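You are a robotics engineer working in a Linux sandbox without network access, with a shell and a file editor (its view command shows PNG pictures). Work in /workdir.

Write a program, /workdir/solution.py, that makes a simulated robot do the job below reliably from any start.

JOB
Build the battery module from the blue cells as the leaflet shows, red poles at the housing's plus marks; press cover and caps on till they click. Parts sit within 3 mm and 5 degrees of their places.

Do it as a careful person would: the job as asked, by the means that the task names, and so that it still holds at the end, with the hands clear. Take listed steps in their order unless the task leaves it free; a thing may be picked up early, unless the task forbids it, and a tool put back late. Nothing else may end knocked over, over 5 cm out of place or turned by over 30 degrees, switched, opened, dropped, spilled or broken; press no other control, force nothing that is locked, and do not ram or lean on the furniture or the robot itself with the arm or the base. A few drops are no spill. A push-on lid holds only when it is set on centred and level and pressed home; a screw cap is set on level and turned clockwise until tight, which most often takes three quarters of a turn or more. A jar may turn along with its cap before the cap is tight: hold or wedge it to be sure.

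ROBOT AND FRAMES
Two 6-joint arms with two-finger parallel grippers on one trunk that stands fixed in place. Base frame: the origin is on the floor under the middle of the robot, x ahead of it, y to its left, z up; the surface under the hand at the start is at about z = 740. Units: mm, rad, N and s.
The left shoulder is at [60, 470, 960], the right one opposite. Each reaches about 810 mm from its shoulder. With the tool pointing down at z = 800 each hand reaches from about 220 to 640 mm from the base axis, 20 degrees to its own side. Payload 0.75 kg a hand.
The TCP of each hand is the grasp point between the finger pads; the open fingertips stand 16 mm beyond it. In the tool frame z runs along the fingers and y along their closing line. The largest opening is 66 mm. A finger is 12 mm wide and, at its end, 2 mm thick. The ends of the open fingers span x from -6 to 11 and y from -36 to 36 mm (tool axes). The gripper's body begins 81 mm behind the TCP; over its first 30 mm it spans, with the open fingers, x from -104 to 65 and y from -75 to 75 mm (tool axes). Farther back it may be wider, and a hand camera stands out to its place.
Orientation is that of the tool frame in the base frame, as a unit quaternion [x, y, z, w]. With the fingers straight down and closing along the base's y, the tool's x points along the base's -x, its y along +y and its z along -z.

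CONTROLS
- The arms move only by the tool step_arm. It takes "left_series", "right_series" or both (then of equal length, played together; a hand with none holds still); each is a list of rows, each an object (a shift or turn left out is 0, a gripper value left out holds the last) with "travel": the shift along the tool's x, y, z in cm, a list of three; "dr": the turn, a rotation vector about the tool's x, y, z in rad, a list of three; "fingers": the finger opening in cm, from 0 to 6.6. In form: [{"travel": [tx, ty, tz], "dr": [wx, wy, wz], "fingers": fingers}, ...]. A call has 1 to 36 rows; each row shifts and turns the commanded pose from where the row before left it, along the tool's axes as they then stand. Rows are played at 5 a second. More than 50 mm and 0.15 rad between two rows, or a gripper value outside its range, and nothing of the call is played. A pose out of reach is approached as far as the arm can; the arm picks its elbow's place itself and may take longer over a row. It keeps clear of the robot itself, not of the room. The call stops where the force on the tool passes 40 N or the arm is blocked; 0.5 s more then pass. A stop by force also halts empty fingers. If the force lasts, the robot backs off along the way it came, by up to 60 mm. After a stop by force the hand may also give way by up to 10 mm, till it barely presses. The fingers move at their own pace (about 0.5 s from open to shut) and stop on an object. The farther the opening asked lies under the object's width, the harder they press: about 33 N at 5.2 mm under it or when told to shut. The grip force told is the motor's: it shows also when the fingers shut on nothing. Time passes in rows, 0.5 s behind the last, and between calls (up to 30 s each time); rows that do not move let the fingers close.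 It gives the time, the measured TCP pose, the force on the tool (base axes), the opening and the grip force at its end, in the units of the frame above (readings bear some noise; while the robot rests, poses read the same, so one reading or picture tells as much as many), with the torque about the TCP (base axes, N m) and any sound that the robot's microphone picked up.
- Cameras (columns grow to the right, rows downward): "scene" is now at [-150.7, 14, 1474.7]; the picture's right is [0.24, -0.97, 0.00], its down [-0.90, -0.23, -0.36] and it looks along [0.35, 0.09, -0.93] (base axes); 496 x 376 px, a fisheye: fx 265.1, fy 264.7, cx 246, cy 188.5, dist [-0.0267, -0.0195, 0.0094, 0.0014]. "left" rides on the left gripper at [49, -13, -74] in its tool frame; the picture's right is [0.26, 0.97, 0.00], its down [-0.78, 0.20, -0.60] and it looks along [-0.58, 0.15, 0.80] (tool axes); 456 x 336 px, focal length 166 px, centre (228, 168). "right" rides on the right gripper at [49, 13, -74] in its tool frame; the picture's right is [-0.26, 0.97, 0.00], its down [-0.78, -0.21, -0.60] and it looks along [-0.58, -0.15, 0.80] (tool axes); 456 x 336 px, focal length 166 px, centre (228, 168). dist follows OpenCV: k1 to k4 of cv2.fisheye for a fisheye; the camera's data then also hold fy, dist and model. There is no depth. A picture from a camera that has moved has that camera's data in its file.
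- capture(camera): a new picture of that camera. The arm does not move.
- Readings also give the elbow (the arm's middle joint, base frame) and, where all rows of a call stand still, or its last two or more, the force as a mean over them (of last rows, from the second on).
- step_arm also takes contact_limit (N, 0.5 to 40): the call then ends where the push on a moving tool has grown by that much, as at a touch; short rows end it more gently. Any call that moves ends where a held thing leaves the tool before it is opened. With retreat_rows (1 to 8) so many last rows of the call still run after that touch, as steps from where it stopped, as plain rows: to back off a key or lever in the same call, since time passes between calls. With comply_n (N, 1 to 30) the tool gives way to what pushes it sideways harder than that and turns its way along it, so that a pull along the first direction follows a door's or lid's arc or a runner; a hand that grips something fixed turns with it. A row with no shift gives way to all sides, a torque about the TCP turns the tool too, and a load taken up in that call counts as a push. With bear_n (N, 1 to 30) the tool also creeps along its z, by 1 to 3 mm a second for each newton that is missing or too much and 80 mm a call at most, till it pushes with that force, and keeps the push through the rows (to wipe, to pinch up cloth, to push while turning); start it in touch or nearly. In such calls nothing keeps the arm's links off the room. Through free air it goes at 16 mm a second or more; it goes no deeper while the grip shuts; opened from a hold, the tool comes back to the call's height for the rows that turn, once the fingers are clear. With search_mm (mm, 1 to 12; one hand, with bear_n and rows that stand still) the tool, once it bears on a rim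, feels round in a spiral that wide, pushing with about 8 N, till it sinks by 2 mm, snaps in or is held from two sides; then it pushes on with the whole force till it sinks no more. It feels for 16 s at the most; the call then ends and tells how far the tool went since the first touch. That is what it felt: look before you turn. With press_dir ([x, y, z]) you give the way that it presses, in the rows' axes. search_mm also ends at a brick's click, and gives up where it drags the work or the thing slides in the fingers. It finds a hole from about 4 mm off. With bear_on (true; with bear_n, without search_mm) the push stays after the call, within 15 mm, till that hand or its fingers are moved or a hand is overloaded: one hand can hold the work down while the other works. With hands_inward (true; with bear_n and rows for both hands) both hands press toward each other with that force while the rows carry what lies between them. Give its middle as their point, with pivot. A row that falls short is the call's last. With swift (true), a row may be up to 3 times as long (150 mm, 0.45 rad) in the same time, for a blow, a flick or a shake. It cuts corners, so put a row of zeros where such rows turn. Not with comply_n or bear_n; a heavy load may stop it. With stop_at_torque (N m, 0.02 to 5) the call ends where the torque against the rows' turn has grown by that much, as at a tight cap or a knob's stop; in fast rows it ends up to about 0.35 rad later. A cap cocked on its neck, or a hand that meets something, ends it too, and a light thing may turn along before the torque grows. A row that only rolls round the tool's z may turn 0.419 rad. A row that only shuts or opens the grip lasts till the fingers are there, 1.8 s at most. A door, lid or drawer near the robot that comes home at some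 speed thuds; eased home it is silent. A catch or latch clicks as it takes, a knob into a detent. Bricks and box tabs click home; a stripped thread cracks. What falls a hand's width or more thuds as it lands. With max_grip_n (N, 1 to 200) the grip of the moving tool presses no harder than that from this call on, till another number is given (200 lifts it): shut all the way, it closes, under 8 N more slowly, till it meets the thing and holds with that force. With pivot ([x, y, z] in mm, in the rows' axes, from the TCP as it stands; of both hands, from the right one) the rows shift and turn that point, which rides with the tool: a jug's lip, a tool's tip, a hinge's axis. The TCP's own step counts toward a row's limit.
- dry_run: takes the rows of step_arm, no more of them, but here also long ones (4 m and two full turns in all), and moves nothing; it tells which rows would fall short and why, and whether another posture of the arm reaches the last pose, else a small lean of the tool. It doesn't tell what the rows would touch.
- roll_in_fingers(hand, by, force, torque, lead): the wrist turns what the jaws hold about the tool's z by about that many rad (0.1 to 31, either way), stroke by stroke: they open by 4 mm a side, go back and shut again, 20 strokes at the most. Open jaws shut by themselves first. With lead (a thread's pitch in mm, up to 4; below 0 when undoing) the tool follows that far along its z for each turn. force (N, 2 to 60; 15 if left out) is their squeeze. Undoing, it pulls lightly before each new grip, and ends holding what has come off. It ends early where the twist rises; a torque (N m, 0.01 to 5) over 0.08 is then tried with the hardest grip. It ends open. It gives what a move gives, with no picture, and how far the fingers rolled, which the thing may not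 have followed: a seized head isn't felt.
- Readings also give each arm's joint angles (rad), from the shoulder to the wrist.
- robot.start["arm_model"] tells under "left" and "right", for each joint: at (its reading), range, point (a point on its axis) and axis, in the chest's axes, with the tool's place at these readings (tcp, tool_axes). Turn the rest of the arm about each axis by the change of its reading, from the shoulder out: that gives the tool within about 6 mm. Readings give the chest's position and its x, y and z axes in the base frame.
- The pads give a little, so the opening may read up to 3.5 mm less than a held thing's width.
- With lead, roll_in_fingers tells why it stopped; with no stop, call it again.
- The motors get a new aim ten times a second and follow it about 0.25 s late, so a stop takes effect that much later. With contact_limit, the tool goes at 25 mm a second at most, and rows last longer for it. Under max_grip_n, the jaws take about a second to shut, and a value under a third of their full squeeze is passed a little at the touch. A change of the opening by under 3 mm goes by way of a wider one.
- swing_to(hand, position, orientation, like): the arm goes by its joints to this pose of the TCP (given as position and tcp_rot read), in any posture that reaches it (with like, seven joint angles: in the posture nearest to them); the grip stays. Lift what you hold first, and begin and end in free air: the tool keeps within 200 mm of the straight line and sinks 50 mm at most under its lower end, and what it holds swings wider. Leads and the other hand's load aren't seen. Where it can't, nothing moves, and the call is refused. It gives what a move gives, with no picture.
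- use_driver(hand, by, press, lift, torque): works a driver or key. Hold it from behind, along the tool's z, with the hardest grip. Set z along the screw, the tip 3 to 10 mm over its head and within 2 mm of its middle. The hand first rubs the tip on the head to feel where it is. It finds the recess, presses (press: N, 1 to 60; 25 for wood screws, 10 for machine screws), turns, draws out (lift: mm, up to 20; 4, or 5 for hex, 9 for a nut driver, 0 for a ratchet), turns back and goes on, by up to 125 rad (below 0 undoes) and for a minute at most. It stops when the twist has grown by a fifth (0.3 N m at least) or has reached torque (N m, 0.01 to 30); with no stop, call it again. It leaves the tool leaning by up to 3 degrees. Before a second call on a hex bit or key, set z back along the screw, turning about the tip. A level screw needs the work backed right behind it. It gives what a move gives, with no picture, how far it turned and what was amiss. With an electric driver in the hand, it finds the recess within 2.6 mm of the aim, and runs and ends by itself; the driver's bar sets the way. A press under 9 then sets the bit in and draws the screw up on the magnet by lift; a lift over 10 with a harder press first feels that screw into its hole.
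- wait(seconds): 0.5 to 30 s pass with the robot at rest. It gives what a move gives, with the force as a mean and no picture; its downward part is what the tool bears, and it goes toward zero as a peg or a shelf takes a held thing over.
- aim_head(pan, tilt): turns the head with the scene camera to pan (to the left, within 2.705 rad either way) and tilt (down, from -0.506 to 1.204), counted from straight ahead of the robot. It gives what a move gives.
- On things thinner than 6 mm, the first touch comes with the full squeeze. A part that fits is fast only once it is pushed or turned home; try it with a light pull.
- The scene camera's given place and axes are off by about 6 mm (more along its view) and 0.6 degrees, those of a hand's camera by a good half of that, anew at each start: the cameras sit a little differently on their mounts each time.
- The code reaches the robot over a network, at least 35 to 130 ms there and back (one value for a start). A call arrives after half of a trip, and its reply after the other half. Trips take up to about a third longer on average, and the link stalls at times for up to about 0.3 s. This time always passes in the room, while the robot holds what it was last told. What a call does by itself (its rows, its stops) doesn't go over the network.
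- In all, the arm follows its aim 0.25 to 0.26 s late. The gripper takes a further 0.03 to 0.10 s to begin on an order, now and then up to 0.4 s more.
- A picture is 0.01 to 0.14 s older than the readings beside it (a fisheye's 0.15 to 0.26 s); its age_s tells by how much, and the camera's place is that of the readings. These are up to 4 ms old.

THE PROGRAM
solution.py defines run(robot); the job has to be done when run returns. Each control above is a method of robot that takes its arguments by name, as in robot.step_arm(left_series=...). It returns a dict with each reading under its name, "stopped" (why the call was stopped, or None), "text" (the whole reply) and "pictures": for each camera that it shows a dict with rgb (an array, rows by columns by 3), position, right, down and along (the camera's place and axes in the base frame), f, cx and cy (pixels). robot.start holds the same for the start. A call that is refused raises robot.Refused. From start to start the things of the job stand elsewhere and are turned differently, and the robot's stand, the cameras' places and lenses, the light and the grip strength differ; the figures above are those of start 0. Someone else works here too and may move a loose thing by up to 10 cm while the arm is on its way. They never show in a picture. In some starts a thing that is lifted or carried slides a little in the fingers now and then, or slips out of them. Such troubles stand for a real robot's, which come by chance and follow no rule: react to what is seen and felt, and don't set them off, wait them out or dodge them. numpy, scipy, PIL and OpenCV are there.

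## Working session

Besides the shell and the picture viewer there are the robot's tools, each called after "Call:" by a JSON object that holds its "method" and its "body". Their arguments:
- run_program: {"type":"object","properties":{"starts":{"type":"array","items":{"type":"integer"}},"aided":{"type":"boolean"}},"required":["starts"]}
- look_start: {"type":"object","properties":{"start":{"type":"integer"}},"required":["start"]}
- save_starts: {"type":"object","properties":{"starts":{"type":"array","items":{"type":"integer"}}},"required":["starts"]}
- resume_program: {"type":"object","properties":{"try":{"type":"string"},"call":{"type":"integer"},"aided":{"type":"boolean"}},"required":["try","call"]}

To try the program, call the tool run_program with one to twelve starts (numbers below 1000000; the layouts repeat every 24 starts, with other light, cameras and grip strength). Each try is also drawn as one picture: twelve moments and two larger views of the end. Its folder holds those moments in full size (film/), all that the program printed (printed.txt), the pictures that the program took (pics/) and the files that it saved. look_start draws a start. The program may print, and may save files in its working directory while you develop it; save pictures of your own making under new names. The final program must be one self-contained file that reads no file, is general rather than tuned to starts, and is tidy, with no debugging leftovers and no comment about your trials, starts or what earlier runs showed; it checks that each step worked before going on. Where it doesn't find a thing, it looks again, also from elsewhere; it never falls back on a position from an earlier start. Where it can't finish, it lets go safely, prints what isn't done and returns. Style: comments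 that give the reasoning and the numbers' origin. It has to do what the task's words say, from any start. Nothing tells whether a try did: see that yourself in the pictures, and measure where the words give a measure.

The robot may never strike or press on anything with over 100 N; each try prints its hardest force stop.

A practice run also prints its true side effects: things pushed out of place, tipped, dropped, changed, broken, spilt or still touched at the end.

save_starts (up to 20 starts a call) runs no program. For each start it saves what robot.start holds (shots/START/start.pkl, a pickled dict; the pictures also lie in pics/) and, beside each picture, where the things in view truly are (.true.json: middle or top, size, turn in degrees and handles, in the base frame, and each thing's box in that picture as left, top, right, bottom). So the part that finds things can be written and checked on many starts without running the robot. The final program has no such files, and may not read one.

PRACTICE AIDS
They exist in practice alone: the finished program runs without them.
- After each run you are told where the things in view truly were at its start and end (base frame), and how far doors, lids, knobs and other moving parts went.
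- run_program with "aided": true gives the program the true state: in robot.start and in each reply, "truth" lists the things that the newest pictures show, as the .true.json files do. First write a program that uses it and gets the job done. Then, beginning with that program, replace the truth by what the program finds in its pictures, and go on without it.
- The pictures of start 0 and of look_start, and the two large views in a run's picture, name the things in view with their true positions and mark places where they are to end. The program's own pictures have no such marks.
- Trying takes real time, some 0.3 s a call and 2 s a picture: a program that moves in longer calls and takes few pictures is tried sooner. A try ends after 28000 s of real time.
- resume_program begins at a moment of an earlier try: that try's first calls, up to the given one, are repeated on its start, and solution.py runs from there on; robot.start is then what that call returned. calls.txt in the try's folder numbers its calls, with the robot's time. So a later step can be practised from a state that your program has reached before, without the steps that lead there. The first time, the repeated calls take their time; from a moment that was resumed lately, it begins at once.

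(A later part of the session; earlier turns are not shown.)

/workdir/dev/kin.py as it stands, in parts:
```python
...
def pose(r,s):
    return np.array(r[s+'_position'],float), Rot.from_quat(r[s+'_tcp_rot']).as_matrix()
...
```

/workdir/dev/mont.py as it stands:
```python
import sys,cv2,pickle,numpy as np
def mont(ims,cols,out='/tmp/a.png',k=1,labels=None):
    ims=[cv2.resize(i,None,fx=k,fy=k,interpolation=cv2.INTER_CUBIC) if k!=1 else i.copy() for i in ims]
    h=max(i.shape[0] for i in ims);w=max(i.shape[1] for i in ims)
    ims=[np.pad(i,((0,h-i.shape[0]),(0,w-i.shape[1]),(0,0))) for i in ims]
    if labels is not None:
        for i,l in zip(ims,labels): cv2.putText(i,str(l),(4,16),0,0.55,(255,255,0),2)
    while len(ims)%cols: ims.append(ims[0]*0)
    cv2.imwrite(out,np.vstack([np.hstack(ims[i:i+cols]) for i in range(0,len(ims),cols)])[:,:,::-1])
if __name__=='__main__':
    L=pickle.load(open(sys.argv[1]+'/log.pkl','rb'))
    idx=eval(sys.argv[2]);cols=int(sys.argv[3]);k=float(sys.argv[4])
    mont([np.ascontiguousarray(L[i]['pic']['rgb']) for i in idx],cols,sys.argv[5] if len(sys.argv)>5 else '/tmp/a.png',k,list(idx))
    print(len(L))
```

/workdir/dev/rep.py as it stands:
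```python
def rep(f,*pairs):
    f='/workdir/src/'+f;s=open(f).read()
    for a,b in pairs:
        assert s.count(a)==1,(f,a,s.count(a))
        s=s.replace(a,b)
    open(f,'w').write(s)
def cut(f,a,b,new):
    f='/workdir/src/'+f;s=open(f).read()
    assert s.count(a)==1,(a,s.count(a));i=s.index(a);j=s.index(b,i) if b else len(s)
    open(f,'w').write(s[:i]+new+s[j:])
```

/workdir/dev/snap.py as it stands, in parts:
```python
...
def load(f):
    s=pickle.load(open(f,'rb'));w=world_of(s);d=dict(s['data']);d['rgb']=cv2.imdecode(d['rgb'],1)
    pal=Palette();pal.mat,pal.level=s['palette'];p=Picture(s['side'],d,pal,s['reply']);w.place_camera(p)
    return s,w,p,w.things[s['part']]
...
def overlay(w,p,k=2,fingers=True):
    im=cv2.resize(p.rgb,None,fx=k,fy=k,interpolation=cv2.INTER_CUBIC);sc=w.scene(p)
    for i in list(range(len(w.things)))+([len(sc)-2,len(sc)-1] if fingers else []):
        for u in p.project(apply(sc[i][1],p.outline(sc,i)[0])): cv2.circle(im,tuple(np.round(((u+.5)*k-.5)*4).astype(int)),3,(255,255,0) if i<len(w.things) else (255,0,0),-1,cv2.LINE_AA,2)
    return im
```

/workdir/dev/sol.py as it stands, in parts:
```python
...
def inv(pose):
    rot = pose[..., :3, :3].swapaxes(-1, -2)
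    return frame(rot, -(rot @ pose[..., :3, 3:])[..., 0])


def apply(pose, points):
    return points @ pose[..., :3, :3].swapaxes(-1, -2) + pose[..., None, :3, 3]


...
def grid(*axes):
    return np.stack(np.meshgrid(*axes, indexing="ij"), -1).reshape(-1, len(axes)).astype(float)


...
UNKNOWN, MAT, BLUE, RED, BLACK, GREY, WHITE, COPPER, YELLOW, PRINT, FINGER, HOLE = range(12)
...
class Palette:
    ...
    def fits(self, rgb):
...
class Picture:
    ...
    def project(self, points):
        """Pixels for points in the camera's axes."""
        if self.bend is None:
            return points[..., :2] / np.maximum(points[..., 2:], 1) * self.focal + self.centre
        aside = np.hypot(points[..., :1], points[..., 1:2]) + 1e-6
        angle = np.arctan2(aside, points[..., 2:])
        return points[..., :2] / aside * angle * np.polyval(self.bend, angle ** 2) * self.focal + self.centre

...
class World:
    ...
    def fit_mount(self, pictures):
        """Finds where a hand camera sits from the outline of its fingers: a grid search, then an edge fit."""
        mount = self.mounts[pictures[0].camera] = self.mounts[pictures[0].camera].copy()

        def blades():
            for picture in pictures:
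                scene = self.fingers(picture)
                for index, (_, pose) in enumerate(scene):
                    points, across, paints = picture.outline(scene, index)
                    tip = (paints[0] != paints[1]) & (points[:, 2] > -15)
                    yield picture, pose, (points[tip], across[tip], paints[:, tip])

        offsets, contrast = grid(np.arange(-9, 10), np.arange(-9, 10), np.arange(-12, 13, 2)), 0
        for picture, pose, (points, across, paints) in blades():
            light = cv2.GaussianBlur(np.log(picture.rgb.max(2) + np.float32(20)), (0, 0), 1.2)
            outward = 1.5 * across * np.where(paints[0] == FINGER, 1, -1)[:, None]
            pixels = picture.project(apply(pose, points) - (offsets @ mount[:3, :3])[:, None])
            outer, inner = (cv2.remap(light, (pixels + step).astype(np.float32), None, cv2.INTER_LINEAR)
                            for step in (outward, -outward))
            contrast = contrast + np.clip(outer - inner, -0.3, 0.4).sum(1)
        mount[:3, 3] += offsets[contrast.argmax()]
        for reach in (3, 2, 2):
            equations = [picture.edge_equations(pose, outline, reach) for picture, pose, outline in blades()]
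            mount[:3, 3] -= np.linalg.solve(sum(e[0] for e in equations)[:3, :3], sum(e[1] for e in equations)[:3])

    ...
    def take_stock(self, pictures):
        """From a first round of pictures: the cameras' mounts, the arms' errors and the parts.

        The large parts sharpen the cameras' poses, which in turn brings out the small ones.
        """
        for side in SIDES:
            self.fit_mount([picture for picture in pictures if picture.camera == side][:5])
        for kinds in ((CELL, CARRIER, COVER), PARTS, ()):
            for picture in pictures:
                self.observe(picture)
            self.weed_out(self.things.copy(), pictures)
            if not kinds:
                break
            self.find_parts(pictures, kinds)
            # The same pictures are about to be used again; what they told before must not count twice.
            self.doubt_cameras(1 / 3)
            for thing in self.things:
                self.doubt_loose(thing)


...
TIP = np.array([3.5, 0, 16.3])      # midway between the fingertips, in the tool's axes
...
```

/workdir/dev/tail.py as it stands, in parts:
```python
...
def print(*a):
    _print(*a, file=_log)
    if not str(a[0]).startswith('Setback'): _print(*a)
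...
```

View /tmp/a.png

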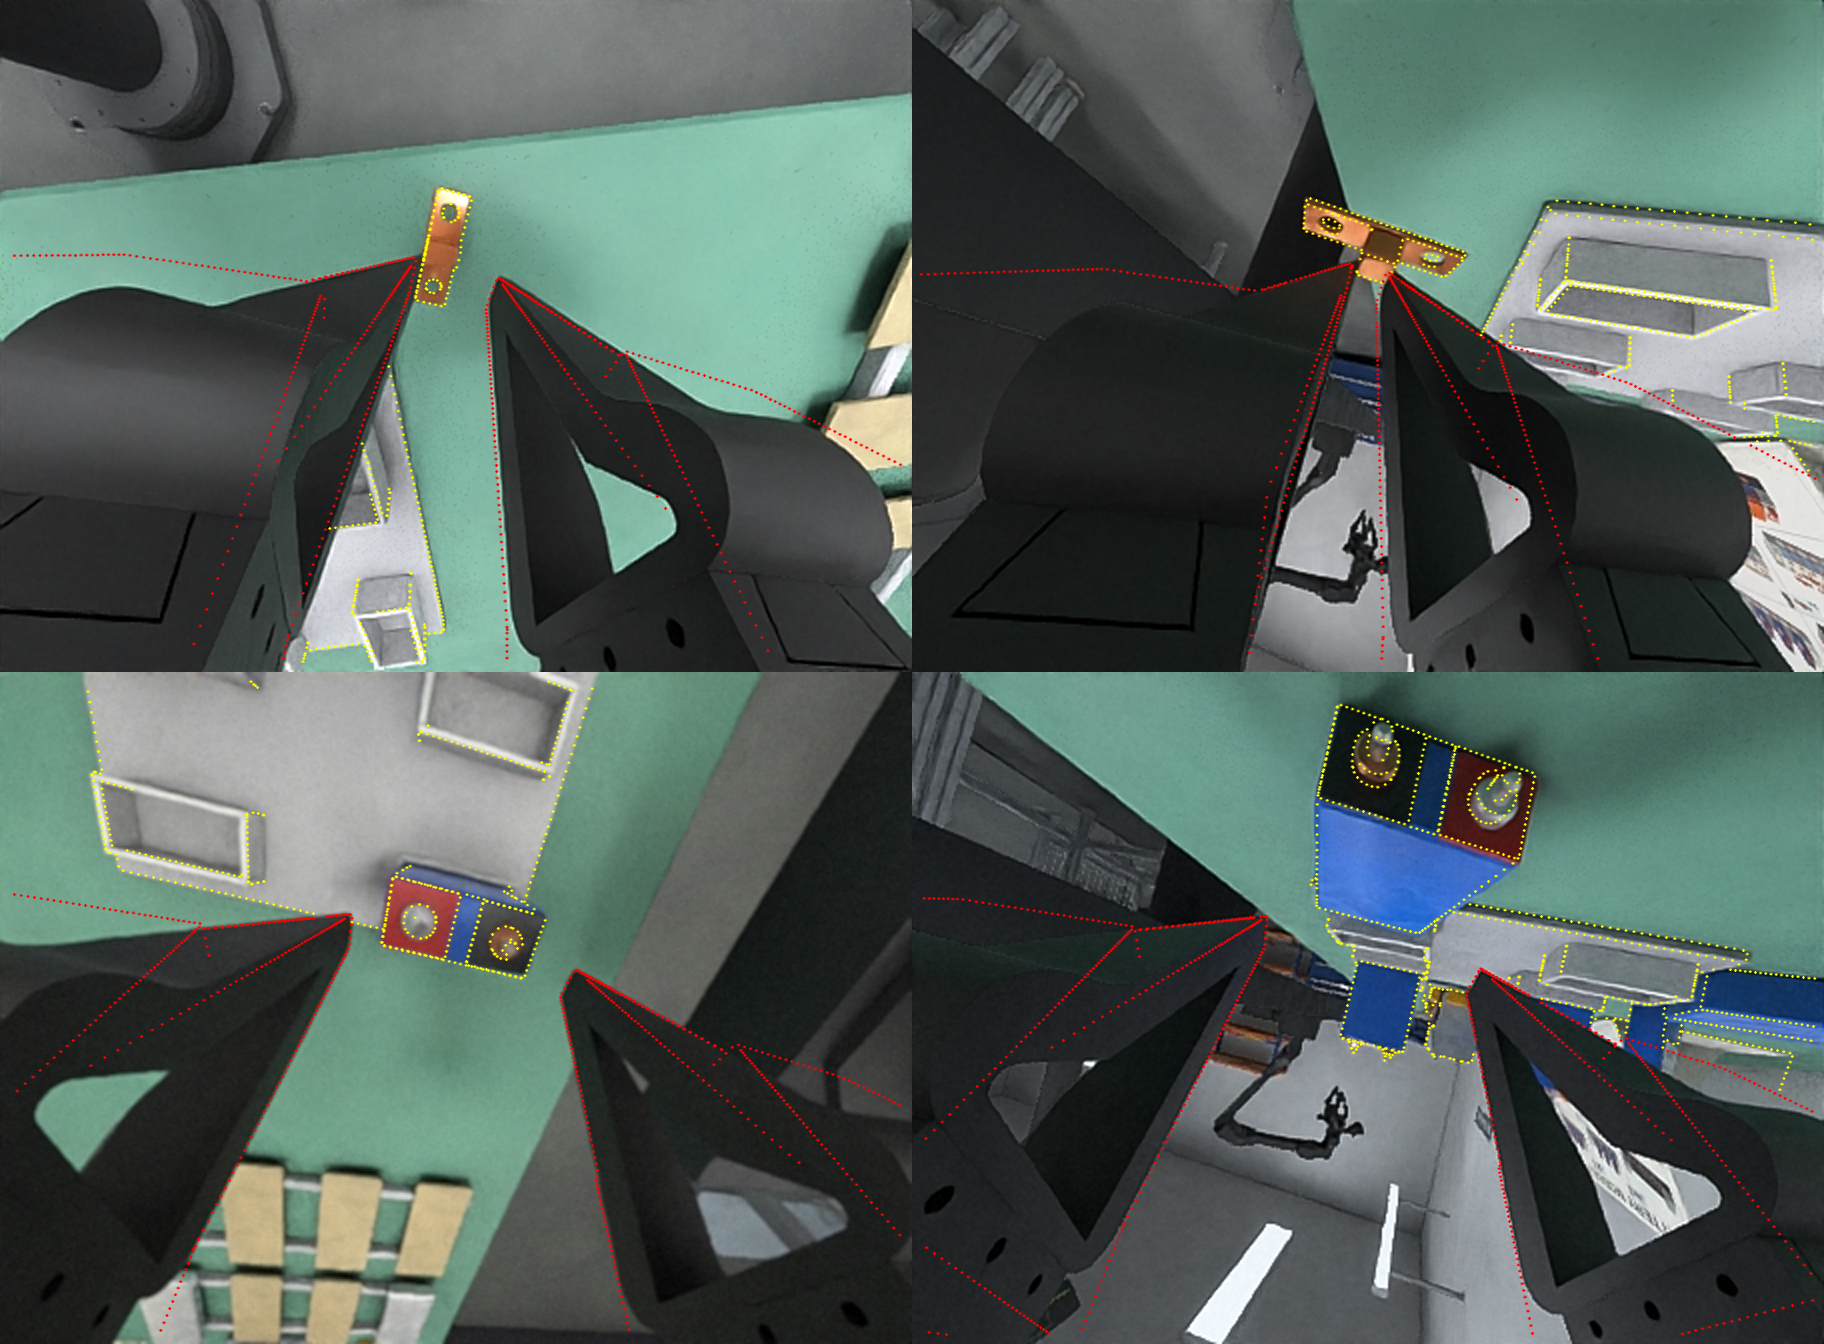

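```bash
cd /workdir && for r in 97 96; do awk '/ LEG .*strap.* left/{c=12} c-->0' runs/014_start$r/trace.txt | sed 's/way \[.*at /at /; s/aim.*//' | cut -c1-190 | head -40; echo; done
```

```text
 LEG copper strap [333. -84. 745.] up1.00 left cost 1.2 stop None rough False w8.6 lean 12
    call#235 t435 r n30  gap66.0 F[5 0 3]  
      miss [ 0.7 -0.2  2.9] q [ -3.    1.7 -10.7   3.5   6.1  -0.8] at [-0.51, -0.602, 2.039, -0.038, 1.747, 0.037] 
    call#236 t439 l n19  gap14.8 F[-9  6 -2]  
    call#237 t444 l n19  gap14.8 F[ 1 -1  3]  
      miss [-4.2 -1.   0.8] q [-5.7 -5.6  8.5 -4.8 -3.1  2. ] at [-1.094, 0.922, 0.979, -0.157, 1.025, -2.712] 
    look#45 copper strap held=False ok=True pres 0.95 agree 0.84 d [-0.6 -0.5 -0.1] [ 0.   0.  -0.3] true [ 135. -167.   -1.] yaw -85 tilt 0 err [0.5 0.1 0.3]
    call#239 t445 l n3  gap14.8 F[-4  6  2]  
      miss [-3.2 -0.5 -1.8] q [-5.2  0.8  4.5  0.1 -2.9 -2. ] at [-1.094, 0.932, 0.967, -0.154, 1.031, -2.71] 
    call#240 t446 l n3  gap14.8 F[ 0 -3 -4]  
      miss [-0.4  0.3 -0.7] q [-0.2  0.8  0.5 -0.9  1.1  3. ] at [-1.089, 0.932, 0.963, -0.155, 1.035, -2.705] 
    call#241 t448 l n7  gap14.8 F[-6 13  7]  
 LEG copper strap [584.  88. 745.] up1.00 left cost 13.4 stop [329.  99.] rough True w14 lean 35
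    call#355 t662 r n26  gap65.5 F[ 6 -1  5]  
      miss [ 1.3 -1.6  3. ] q [ -0.6   7.1 -14.2  -3.1   6.2  -3.7] at [-0.506, -0.593, 2.03, -0.044, 1.747, 0.037] 
    call#356 t668 l n29  gap21.0 F[-16   8   3]  
      miss [-3.6 -0.1 -1.9] q [ -3.  -12.7  31.6  -3.2 -14.2  14.8] at [-0.429, 1.084, 0.784, -0.728, 1.131, -1.005] 
    look#68 copper strap held=False ok=True pres 0.96 agree 0.81 d [0.6 0.2 0. ] [ 0.3 -0.1 -0. ] true [-37.  85.  -1.] yaw -37 tilt 0 err [0.1 0.4 0.2]
    call#358 t670 l n3  gap21.0 F[-16   7   3]  
      miss [-0.4 -1.6 -1.2] q [-3.   5.5 -7.7  2.1  1.2 -4.7] at [-0.429, 1.098, 0.754, -0.728, 1.141, -1.016] 
    call#359 t672 l n7  gap21.0 F[-2  1  6]  
      miss [ 0.3 -1.4  4.9] q [ 0.5 -6.5  0.3 -8.8  3.9  7.1] at [-0.426, 1.173, 0.742, -0.759, 1.091, -0.958] 
    call#360 t673 l n3  gap21.0 F[-11   6  10]  
      miss [ 0.6 -0.1  4.2] q [ 2.5 -6.5  2.3 -8.8  3.9  2.1] at [-0.424, 1.173, 0.744, -0.759, 1.091, -0.963] 
 LEG copper strap [329.  98. 744.] up1.00 left cost 2.0 stop None rough False w12.8 lean 12
    call#374 t702 l n19  gap22.0 F[ 4 -9 -5]  
    call#375 t706 l n19  gap22.0 F[  5 -10  -4]  
      miss [-0.9 -2.8  1.1] q [-4.8 -2.5 -0.3  0.3 -6.7  4.3] at [-1.028, 0.597, 1.606, 0.147, 1.012, -2.176] 
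    look#72 copper strap held=False ok=True pres 0.87 agree 0.90 d [-0.7 -0.4  0.7] [0.1 0.6 0.3] true [ -47. -169.   -1.] yaw -30 tilt 0 err [-0.3 -0.2  0.5]
    call#377 t708 l n7  gap22.5 F[-1  0 11]  
      miss [-0.5 -0.6  3.8] q [-1.7 -6.  -4.4 -1.6 13.9  6.9] at [-1.021, 0.682, 1.616, 0.145, 0.923, -2.192] 
    call#378 t710 l n3  gap23.0 F[ 0 -1 15]  
      miss [-0.  -0.   3.5] q [ 0.3 -9.   2.6 -1.6  3.9  2.9] at [-1.019, 0.679, 1.623, 0.145, 0.913, -2.196] 
    call#379 t711 l n2  gap24.0 F[-6  9 19]  
      miss [ 0.8 -0.3  3.4] q [ 0.3 -4.  -6.4  0.4 13.9 -0.1] at [-1.019, 0.684, 1.614, 0.147, 0.923, -2.199] 
    call#380 t712 l n2  gap23.5 F[-4  7 21]  
 LEG copper strap [618.  18. 745.] up1.00 left cost 159.7 stop [331. 235.] rough True w14 lean 30
Setback: the copper strap can't be reached
    call#402 t750 l n22  gap65.5 F[ 2 -1  3]  
      miss [-1.3 -1.  -3.4] q [-2.1  8.5 -6.6 -3.6  5.9  2.9] at [-0.925, 0.805, 0.934, 0.387, 1.117, -1.054] 

 LEG copper strap [296.  66. 745.] up1.00 left cost 1.0 stop None rough False w12.8 lean 12
    call#250 t476 r n32  gap66.0 F[ 5 -1  3]  
      miss [-1.3 -0.8  1.2] q [-11.6  -2.7  -2.2   3.7   3.7  -8.9] at [-0.553, -0.567, 2.021, -0.021, 1.693, 0.017] 
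    call#251 t481 l n24  gap22.0 F[-4  3 -1]  
    call#252 t486 l n24  gap22.0 F[0 0 3]  
      miss [-2.3  0.2 -0.9] q [-4.1 -1.4  6.3  0.1 -4.3  1.6] at [-1.141, 0.559, 1.684, 0.264, 0.808, 2.046] 
    look#55 copper strap held=False ok=True pres 0.97 agree 0.88 d [-0.2  0.2  0.3] [-0.2  0.   0. ] true [  40. -140.   -1.] yaw 82 tilt 0 err [ 0.  -0.4  0.5]
    call#254 t488 l n2  gap22.0 F[ 0 -1 -6]  
      miss [ 0.2  1.3 -0.7] q [ 2.6 -0.6  3.5 -3.  -1.4  1.6] at [-1.134, 0.557, 1.684, 0.262, 0.808, 2.046] 
    call#255 t489 l n7  gap22.0 F[1 3 4]  ["left hand out of reach, approached as far as the arm can:row 5 (row 5: the arm would meet the robot's body; short by 4.0 mm and 0.0 rad)"]
      miss [-0.3  1.1  5.4] q [  2.3 -12.3  -0.8 -13.2  18.   16.2] at [-1.134, 0.642, 1.688, 0.281, 0.726, 2.021] 
    call#256 t490 l n3  gap22.0 F[-1  2  2]  
 LEG copper strap [292.  27. 745.] up1.00 left cost 1.0 stop None rough False w12.8 lean 12
    call#280 t527 l n26  gap21.8 F[ 1 -1  3]  
      miss [-0.1  1.   1.2] q [-0.6 -5.4  6.   4.6 -1.7 -8.2] at [-1.166, 0.62, 1.562, 0.23, 0.827, 2.276] 
    look#61 copper strap held=False ok=True pres 0.96 agree 0.89 d [-0.1 -0.   0.4] [ 0.1 -0.1  0.3] true [  80. -144.   -1.] yaw 68 tilt 0 err [-0.8 -0.   0.5]
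    call#282 t528 l n7  gap21.8 F[-4  9  4]  ["left hand out of reach, approached as far as the arm can:row 5 (row 5: the arm would meet the robot's body; short by 3.0 mm and 0.0 rad)"]
      miss [-0.9  0.9  4. ] q [-1.  -9.1  0.7 -3.1 13.9  1.2] at [-1.164, 0.709, 1.562, 0.241, 0.747, 2.253] 
    call#283 t529 l n3  gap21.8 F[-4  8  5]  ["left hand out of reach, approached as far as the arm can:row 1 (row 1: the arm would meet the robot's body; short by 3.0 mm and 0.0 rad)"]
      miss [-0.9  0.9  4. ] q [-1.  -9.1  0.7 -3.1 13.9  1.2] at [-1.164, 0.709, 1.562, 0.241, 0.747, 2.253] 
    call#284 t530 l n3  gap21.8 F[-4  7  4]  
      miss [-0.9  0.9  4. ] q [-1.  -9.1  0.7 -3.1 13.9  1.2] at [-1.164, 0.709, 1.562, 0.241, 0.747, 2.253] 
    call#285 t532 l n3  gap21.8 F[-4  7  4]  
      miss [-0.9  0.9  4. ] q [-1.  -9.1  0.7 -3.1 13.9  1.2] at [-1.164, 0.709, 1.562, 0.241, 0.747, 2.253] 
 LEG copper strap [321. 239. 745.] up1.00 left cost 1.1 stop None rough False w12.8 lean 12
    call#311 t574 l n14  gap21.7 F[ 2 -1  4]  
      miss [0.5 0.3 0.1] q [ 0.1  0.6 -1.1  3.3  1.4 -1.9] at [-0.784, 0.419, 1.932, 0.119, 0.99, -2.73] 
    look#69 copper strap held=False ok=True pres 0.93 agree 0.79 d [ 0.1 -0.5  0.2] [ 0.1 -0.2  0.5] true [-133. -115.   -1.] yaw 21 tilt 0 err [-0.6  0.7  0.4]
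    call#313 t576 l n7  gap21.7 F[-1  2  3]  
      miss [-1.9  2.1 -0.2] q [ 0.5 -0.8  4.6 -0.6  5.   3.6] at [-0.784, 0.529, 1.943, 0.124, 0.881, -2.747] 
    call#314 t577 l n2  gap21.7 F[-2  3  0]  
      miss [ 0.3 -0.3 -0.4] q [ 0.5 -0.8  2.6 -0.6 -7.   1.6] at [-0.784, 0.529, 1.941, 0.124, 0.869, -2.749] 
    call#315 t578 l n2  gap12.1 F[-2  3  0]  
    call#316 t580 l n7  gap12.1 F[ 0  0 -6]  
      miss [-0.4 -0.6  0.1] q [ 0.2 -1.7  2.  -4.6 -3.7  2.8] at [-0.784, 0.417, 1.932, 0.11, 0.984, -2.731] 
    look#70 copper strap held=True ok=True pres 0.85 agree 0.56 d [ 1.1  0.4 -1.7] [-0.  -0.9 -0.2] true [-132. -114.   45.] yaw 21 tilt 0 err [-2.  -1.  -2.3]
 LEG silver strap [581.  61. 745.] up1.00 left cost 3.9 stop None rough False w12.8 lean 45
    call#384 t695 r n32  gap21.1 F[ 6 -1  5]  
      miss [-0.  -0.3  2.9] q [-6.3 -1.  -9.1  4.5  6.2 -1.1] at [-0.553, -0.571, 2.016, -0.017, 1.695, 0.017] 
    call#385 t702 l n30  gap21.7 F[-14   8   3]  
```

```bash
cd /workdir/dev; grep -E "look#(4[5-7]|7[2-4]) " ../runs/014_start97/trace.txt | cut -c1-170; cat > /tmp/q.py <<'E'
import sys;sys.path.insert(0,'/workdir/dev')
from snap import *
ims=[]
for f in ['97/snap074','97/snap047','96/snap071','98/snap068']:
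    s,w,p,part=load(f'/workdir/runs/014_start{f}.pkl');print(s['side'],p.gap,p.focal,part.pose[:3,3],(inv(part.pose)@np.r_[TIP,1]));im=overlay(w,p,6);c=((p.project(apply(inv(w.mounts[p.camera]),TIP[None]))[0])*6).astype(int);ims.append(im[c[1]-300:c[1]+300,c[0]-400:c[0]+400])
cv2.imwrite('/tmp/a.png',np.vstack([np.hstack(ims[:2]),np.hstack(ims[2:])])[...,::-1])
E
OMP_NUM_THREADS=1 python3 /tmp/q.py
```

```text
    look#45 copper strap held=False ok=True pres 0.95 agree 0.84 d [-0.6 -0.5 -0.1] [ 0.   0.  -0.3] true [ 135. -167.   -1.] yaw -85 tilt 0 err [0.5 0.1 0.3]
    look#46 copper strap held=True ok=True pres 0.85 agree 0.71 d [-2.  -4.4  0.1] [-5.6  1.6  0.8] true [ 137. -168.   42.] yaw -85 tilt 7 err [ 0.2 -0.1 -1. ]
    look#47 copper strap held=True ok=True pres 0.80 agree 0.64 d [ 0.2  0.2 -0.4] [-0.8  0.6 -0.1] true [-61.  17. 123.] yaw 0 tilt 3 err [ 0.4 -1.  -1.3]
    look#72 copper strap held=False ok=True pres 0.87 agree 0.90 d [-0.7 -0.4  0.7] [0.1 0.6 0.3] true [ -47. -169.   -1.] yaw -30 tilt 0 err [-0.3 -0.2  0.5]
    look#73 copper strap held=True ok=True pres 0.88 agree 0.66 d [-0.1  1.7 -0.4] [ 0.6 -0.1 -0.4] true [ -48. -175.   38.] yaw -31 tilt 1 err [-0.4  0.9 -0.3]
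    look#74 copper strap held=True ok=True pres 0.75 agree 0.72 d [ 0.2  0.  -0.3] [ 0.5 -0.1  0.5] true [-32. -15. 121.] yaw -1 tilt 1 err [ 0.  -0.1 -0.6]
left 12.2 [165.6 165.6] [ 3.9  1.7 22.1] [-0.8 -1.7  5.8  1. ]
left 9.0 [165.6 165.6] [ 2.9  2.  24.8] [1.7 0.4 8.6 1. ]
left 11.8 [165.6 165.6] [ 2.1  0.4 20.9] [-2.2 -0.4  4.2  1. ]
right 12.2 [165.6 165.6] [ 1.1  0.2 18.9] [0.7 0.3 3.5 1. ]
```

View /tmp/a.png

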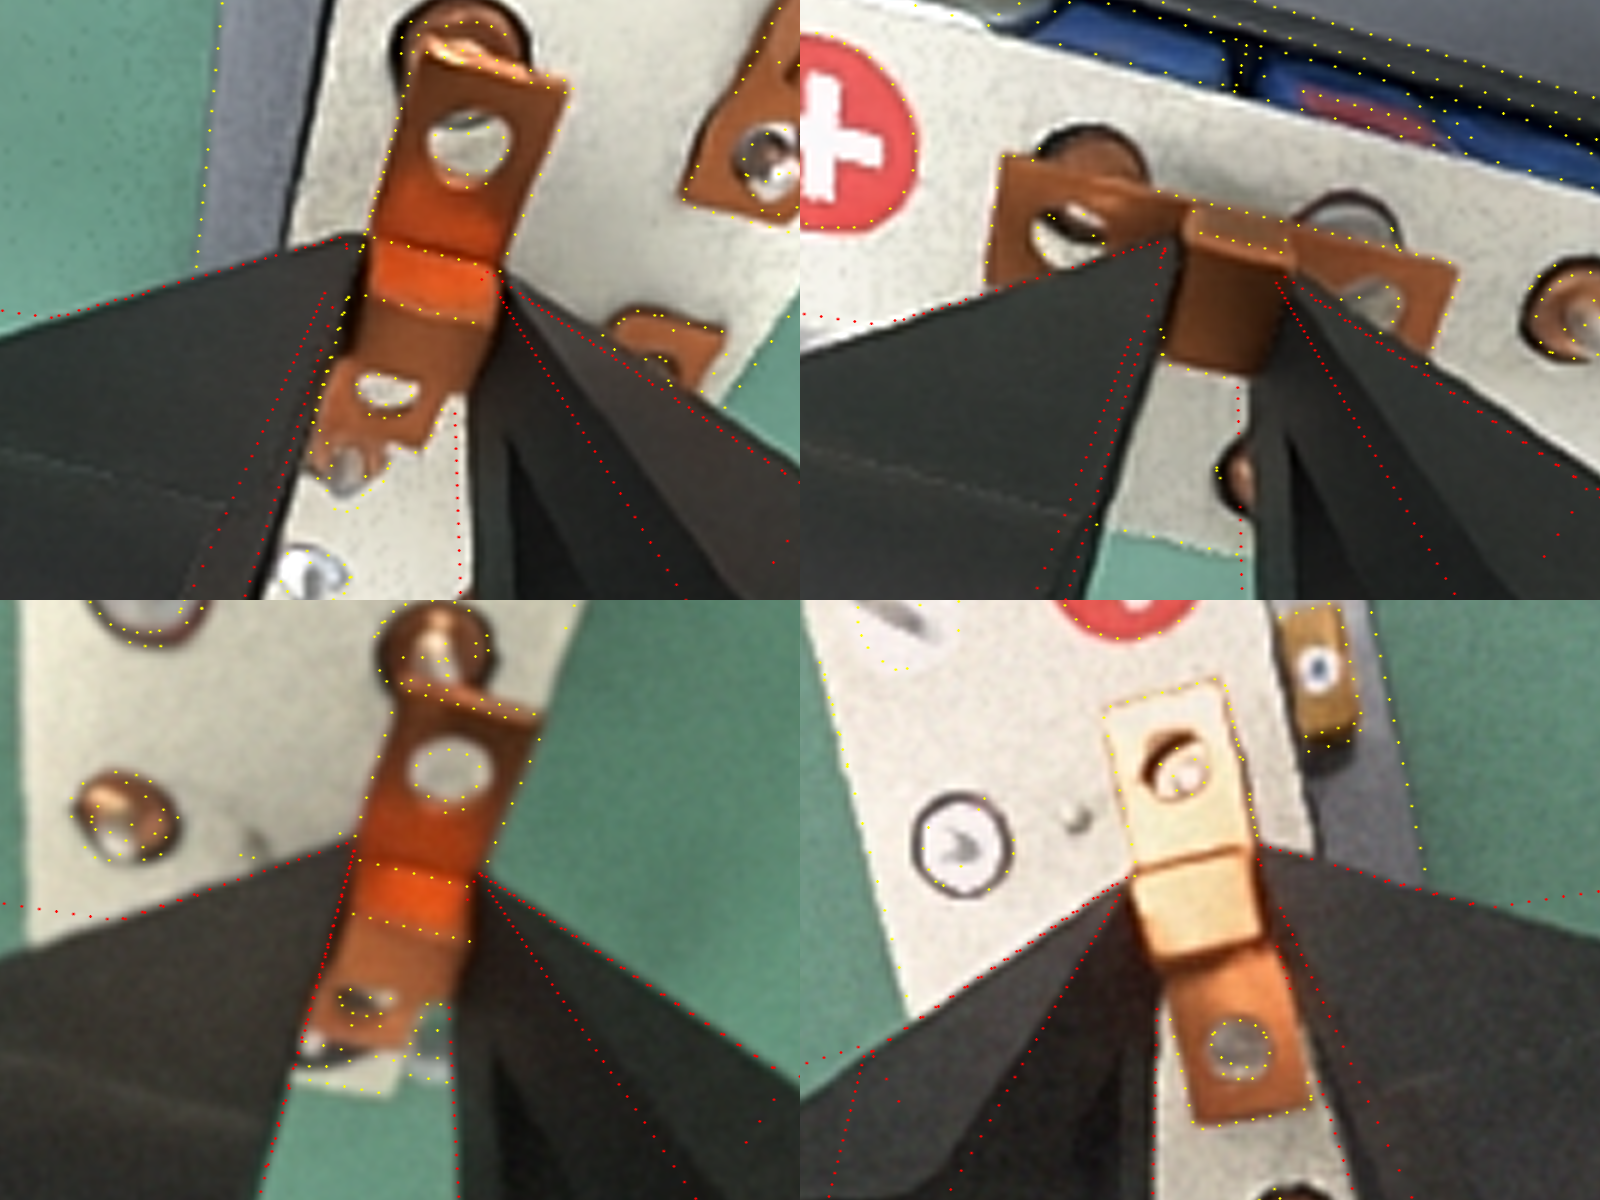

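```bash
cd /workdir/dev; ls ../runs/014_start97/pics | head -12; grep -E "call#(5|7|9|11|13) " ../runs/014_start97/trace.txt | cut -c1-80; cat > /tmp/q.py <<'E'
import sys,json;sys.path.insert(0,'/workdir/dev')
from snap import *
s,w,p,part=load('/workdir/runs/014_start97/snap074.pkl');w.things=[]
ims=[]
for f in sorted(glob.glob('/workdir/runs/014_start97/pics/*_left.png'))[1:5]:
    p.rgb=cv2.imread(f)[...,::-1].copy();p.gap=66;ims.append(overlay(w,p,3)[300:800,300:1100])
cv2.imwrite('/tmp/a.png',np.vstack([np.hstack(ims[:2]),np.hstack(ims[2:])])[...,::-1])
E
OMP_NUM_THREADS=1 python3 /tmp/q.py
```

```text
000_left.json
000_left.png
000_right.json
000_right.png
000_scene.json
000_scene.png
005_scene.json
005_scene.png
008_left.json
008_left.png
011_left.json
011_left.png
    call#5 t16 l n21  gap66.0 F[-6  7 -3]  
    call#7 t21 l n23  gap66.0 F[-4  6 -1]  
    call#9 t24 l n11  gap66.0 F[12 -6  1]  
    call#11 t27 l n11  gap66.0 F[-9  8 -2]  
    call#13 t30 l n10  gap66.0 F[-12   6  -3]  
```

View /tmp/a.png

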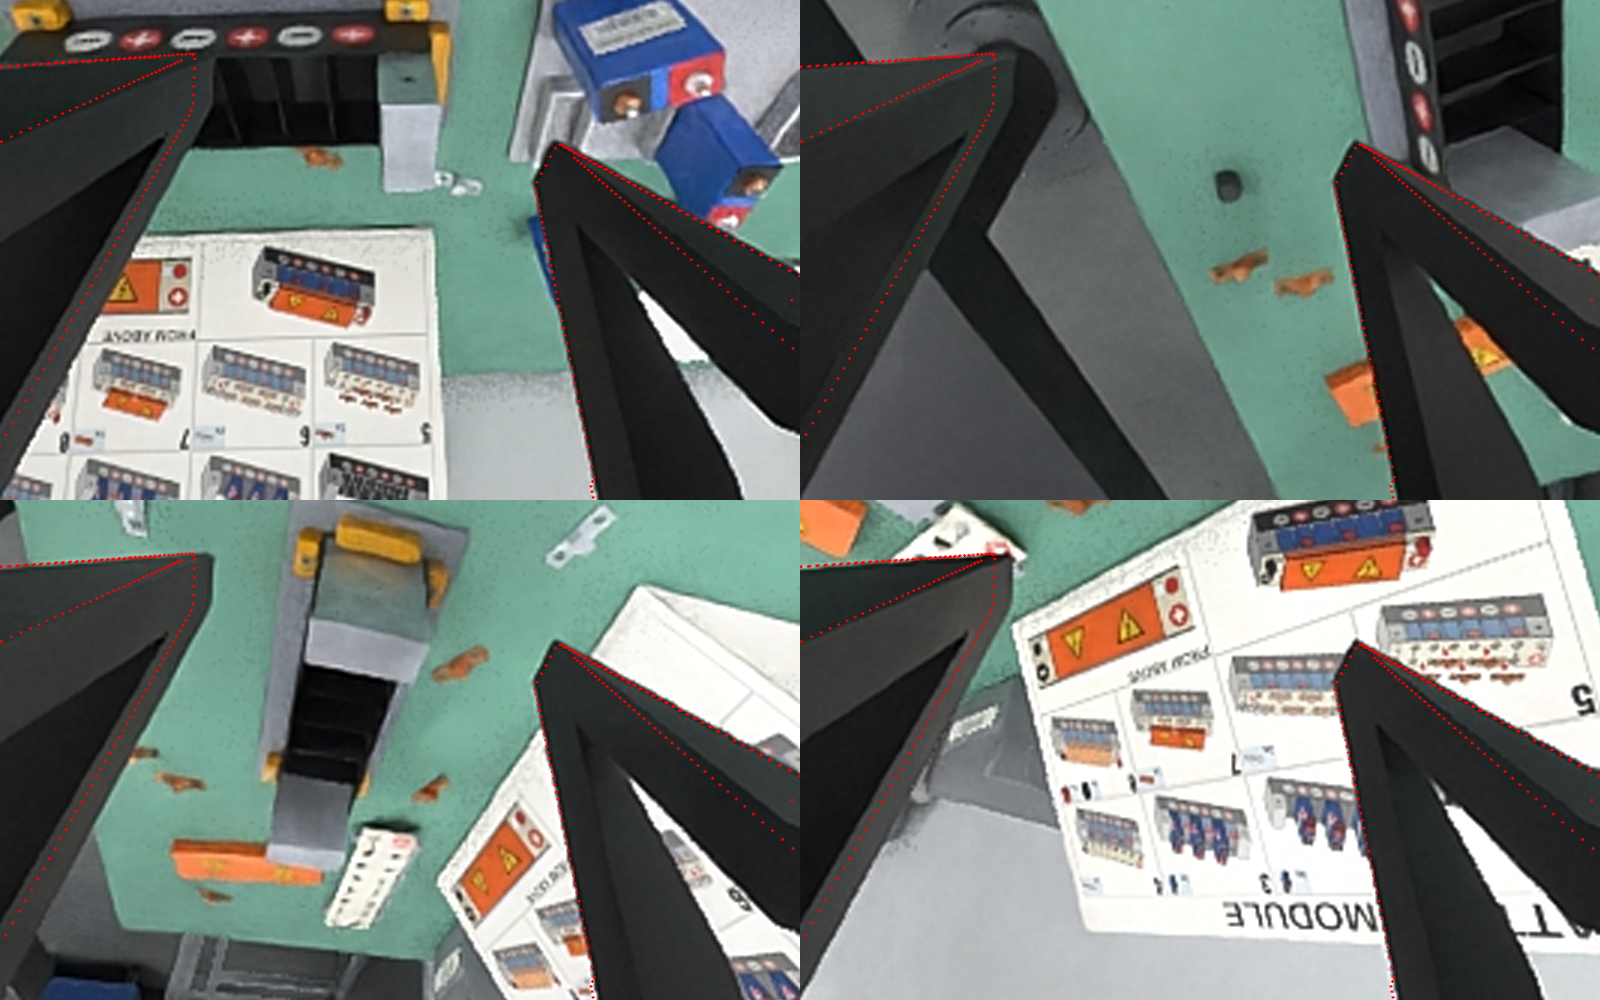

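```bash
cd /workdir/dev; cat tsurvey.py; cat rep.py; cat > /tmp/e.py <<'E'
from rep import *
cut('../src/d_world.py','        offsets, contrast = grid(np.arange(-9, 10)','        for reach in (3, 2, 2):','''        # The fingers have creases that look like their outline, but the mat never shows inside of them.
        past = cv2.GaussianBlur(np.max([picture.fits[MAT] for picture in pictures], 0), (0, 0), 1.2).astype(np.float32)
        offsets, contrast = grid(np.arange(-10, 11), np.arange(-10, 11), np.arange(-14, 15, 2)), 0
        for picture, pose, (points, across, paints) in blades(pictures[:1]):
            outward = 2 * across * np.where(paints[0] == FINGER, 1, -1)[:, None]
            pixels = picture.project(apply(pose, points) - (offsets @ mount[:3, :3])[:, None])
            outer, inner = (cv2.remap(past, (pixels + step).astype(np.float32), None, cv2.INTER_LINEAR)
                            for step in (outward, -outward))
            contrast = contrast + (outer - inner).sum(1)
        mount[:3, 3] += offsets[contrast.argmax()]
''')
rep('../src/d_world.py',('def blades():\n            for picture in pictures:','def blades(views):\n            for picture in views:'),('for picture, pose, outline in blades()]','for picture, pose, outline in blades(pictures)]'),('if picture.camera == side][:5])','if picture.camera == side])'))
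E
cp ../src/d_world.py /tmp/d_old.py; cp sol.py sol_old.py; PYTHONPATH=. python3 /tmp/e.py; sed -n '/def fit_mount/,/def aim_roughly/p' ../src/d_world.py
```

```text
import time,sys,pickle,glob
from sol import *
import sol
from mont import mont
np.set_printoptions(precision=2,suppress=True,linewidth=170)
LIM=5
def load(s): return pickle.load(open(glob.glob(f'/workdir/runs/01[01]_start{s}/log.pkl')[0],'rb'))
NAME={'blue cell':CELL,'module housing':HOUSING,'busbar carrier':CARRIER,'copper strap':COPPER_STRAP,'silver strap':SILVER_STRAP,'busbar cover':COVER,'red pole cap':RED_CAP,'black pole cap':BLACK_CAP,'module leaflet':LEAFLET}
def truths(L):
    T=[]
    for l in L:
        for t in l['truth']:
            if t['name'] in NAME and not any(t['name']==u['name'] and np.linalg.norm(np.subtract(t['centre'],u['centre']))<4 for u in T): T.append(t)
    return T
def overlay(w,p,k=2):
    im=cv2.resize(p.rgb,None,fx=k,fy=k,interpolation=cv2.INTER_CUBIC);sc=w.scene(p)
    for i in range(len(sc)):
        if sc[i][0] is w.mat: continue
        P=p.outline(sc,i)[0]
        for u in p.project(apply(sc[i][1],P)): cv2.circle(im,tuple(np.round(((u+.5)*k-.5)*4).astype(int)),3,(255,255,0),-1,cv2.LINE_AA,2)
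    return im
def compare(w,T,verbose=False):
    pairs=[];out=[]
    for th in w.things:
        c=[t for t in T if NAME[t['name']] is th.kind]
        if not c:
            if th.kind not in FIXTURES: out.append(f'EXTRA {th.kind.name} {th.middle.round()} q{th.quality:.2f}')
            continue
        t=min(c,key=lambda t:np.linalg.norm(t['centre']-th.middle))
        if th.kind is HOUSING: t['centre'][2]=790
        if np.linalg.norm(t['centre']-th.middle)>28: out.append(f'EXTRA {th.kind.name} {th.middle.round()} q{getattr(th,"quality",0):.2f}')
        else: pairs.append((th,t))
    out+=[f"MISS {t['name']} {t['centre']}" for t in T if not any(t is u for _,u in pairs)]
    A=np.array([th.middle for th,t in pairs if th.kind is not LEAFLET]);B=np.array([t['centre'] for th,t in pairs if th.kind is not LEAFLET])
    A[:,2]=B[:,2]=0;R=Rotation.align_vectors(B-B.mean(0),A-A.mean(0))[0];g=R.as_rotvec()[2]/DEG;E=[];sc=np.sqrt(((A-A.mean(0))**2).sum()/((B-B.mean(0))**2).sum())
    for th,t in pairs:
        e=R.apply(th.middle-A.mean(0))+B.mean(0)-t['centre'];M=R.as_matrix()@th.pose[:3,:3]
        tilt=np.degrees(np.arccos(np.clip(M[2,2],-1,1)));dy=0
        if t['tilt']<20 and 'cap' not in t['name']:
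            per=180 if th.kind in(COPPER_STRAP,SILVER_STRAP,COVER) else 360
            dy=(np.degrees(np.arctan2(M[1,0],M[0,0]))-t['yaw']+per/2)%per-per/2
        if th.kind is not LEAFLET: E.append(np.linalg.norm(e))
        if verbose or np.linalg.norm(e)>(12 if th.kind is LEAFLET else LIM) or abs(dy)>LIM+1 or abs(tilt-t['tilt'])>LIM+1: out.append(f"{th.kind.name} {t['centre']} e{e.round(1)} yaw{dy:.1f} tilt{tilt:.1f}/{t['tilt']} q{getattr(th,'quality',0):.2f}")
    return f'n={len(w.things)-6} gauge {(A-B).mean(0).round(1)} {g:.1f} scale {sc:.4f} med {np.median(E):.1f} minq {min(getattr(t,"quality",1) for t in w.things):.2f}',out
def survey(s,idx=None):
    L=load(s);P={c:Palette() for c in('scene','left','right')}
    ps=[Picture(l['cam'],l['pic'],P[l['cam']],l['r']) for i,l in enumerate(L) if idx is None or i in idx]
    w=World();w.find_station(ps[0]);w.take_stock(ps)
    for th in w.things: th.quality=1 if th.kind in FIXTURES else w.presence(th,ps)
    return w,ps,truths(L)
if __name__=='__main__':
    for s in eval(sys.argv[1]):
        t=time.time();w,ps,T=survey(s);a,out=compare(w,T,len(sys.argv)>2)
        print(s,'%.0fs'%(time.time()-t),a,*['\n    '+o for o in out],flush=True)
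        pickle.dump([(th.kind.name,th.pose) for th in w.things]+[None,w.mat.solids[0],w.errors],open(f'/tmp/w{s}.pkl','wb'))
        if len(sys.argv)>2: mont([overlay(w,ps[i]) for i in eval(sys.argv[2])],3,k=.65)
def rep(f,*pairs):
    f='/workdir/src/'+f;s=open(f).read()
    for a,b in pairs:
        assert s.count(a)==1,(f,a,s.count(a))
        s=s.replace(a,b)
    open(f,'w').write(s)
def cut(f,a,b,new):
    f='/workdir/src/'+f;s=open(f).read()
    assert s.count(a)==1,(a,s.count(a));i=s.index(a);j=s.index(b,i) if b else len(s)
    open(f,'w').write(s[:i]+new+s[j:])
    def fit_mount(self, pictures):
        """Finds where a hand camera sits from the outline of its fingers: a grid search, then an edge fit."""
        mount = self.mounts[pictures[0].camera] = self.mounts[pictures[0].camera].copy()

        def blades(views):
            for picture in views:
                scene = self.fingers(picture)
                for index, (_, pose) in enumerate(scene):
                    points, across, paints = picture.outline(scene, index)
                    tip = (paints[0] != paints[1]) & (points[:, 2] > -15)
                    yield picture, pose, (points[tip], across[tip], paints[:, tip])

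        # The fingers have creases that look like their outline, but the mat never shows inside of them.
        past = cv2.GaussianBlur(np.max([picture.fits[MAT] for picture in pictures], 0), (0, 0), 1.2).astype(np.float32)
        offsets, contrast = grid(np.arange(-10, 11), np.arange(-10, 11), np.arange(-14, 15, 2)), 0
        for picture, pose, (points, across, paints) in blades(pictures[:1]):
            outward = 2 * across * np.where(paints[0] == FINGER, 1, -1)[:, None]
            pixels = picture.project(apply(pose, points) - (offsets @ mount[:3, :3])[:, None])
            outer, inner = (cv2.remap(past, (pixels + step).astype(np.float32), None, cv2.INTER_LINEAR)
                            for step in (outward, -outward))
            contrast = contrast + (outer - inner).sum(1)
        mount[:3, 3] += offsets[contrast.argmax()]
        for reach in (3, 2, 2):
            equations = [picture.edge_equations(pose, outline, reach) for picture, pose, outline in blades(pictures)]
            mount[:3, 3] -= np.linalg.solve(sum(e[0] for e in equations)[:3, :3], sum(e[1] for e in equations)[:3])

    def aim_roughly(self, picture, covariance):
```

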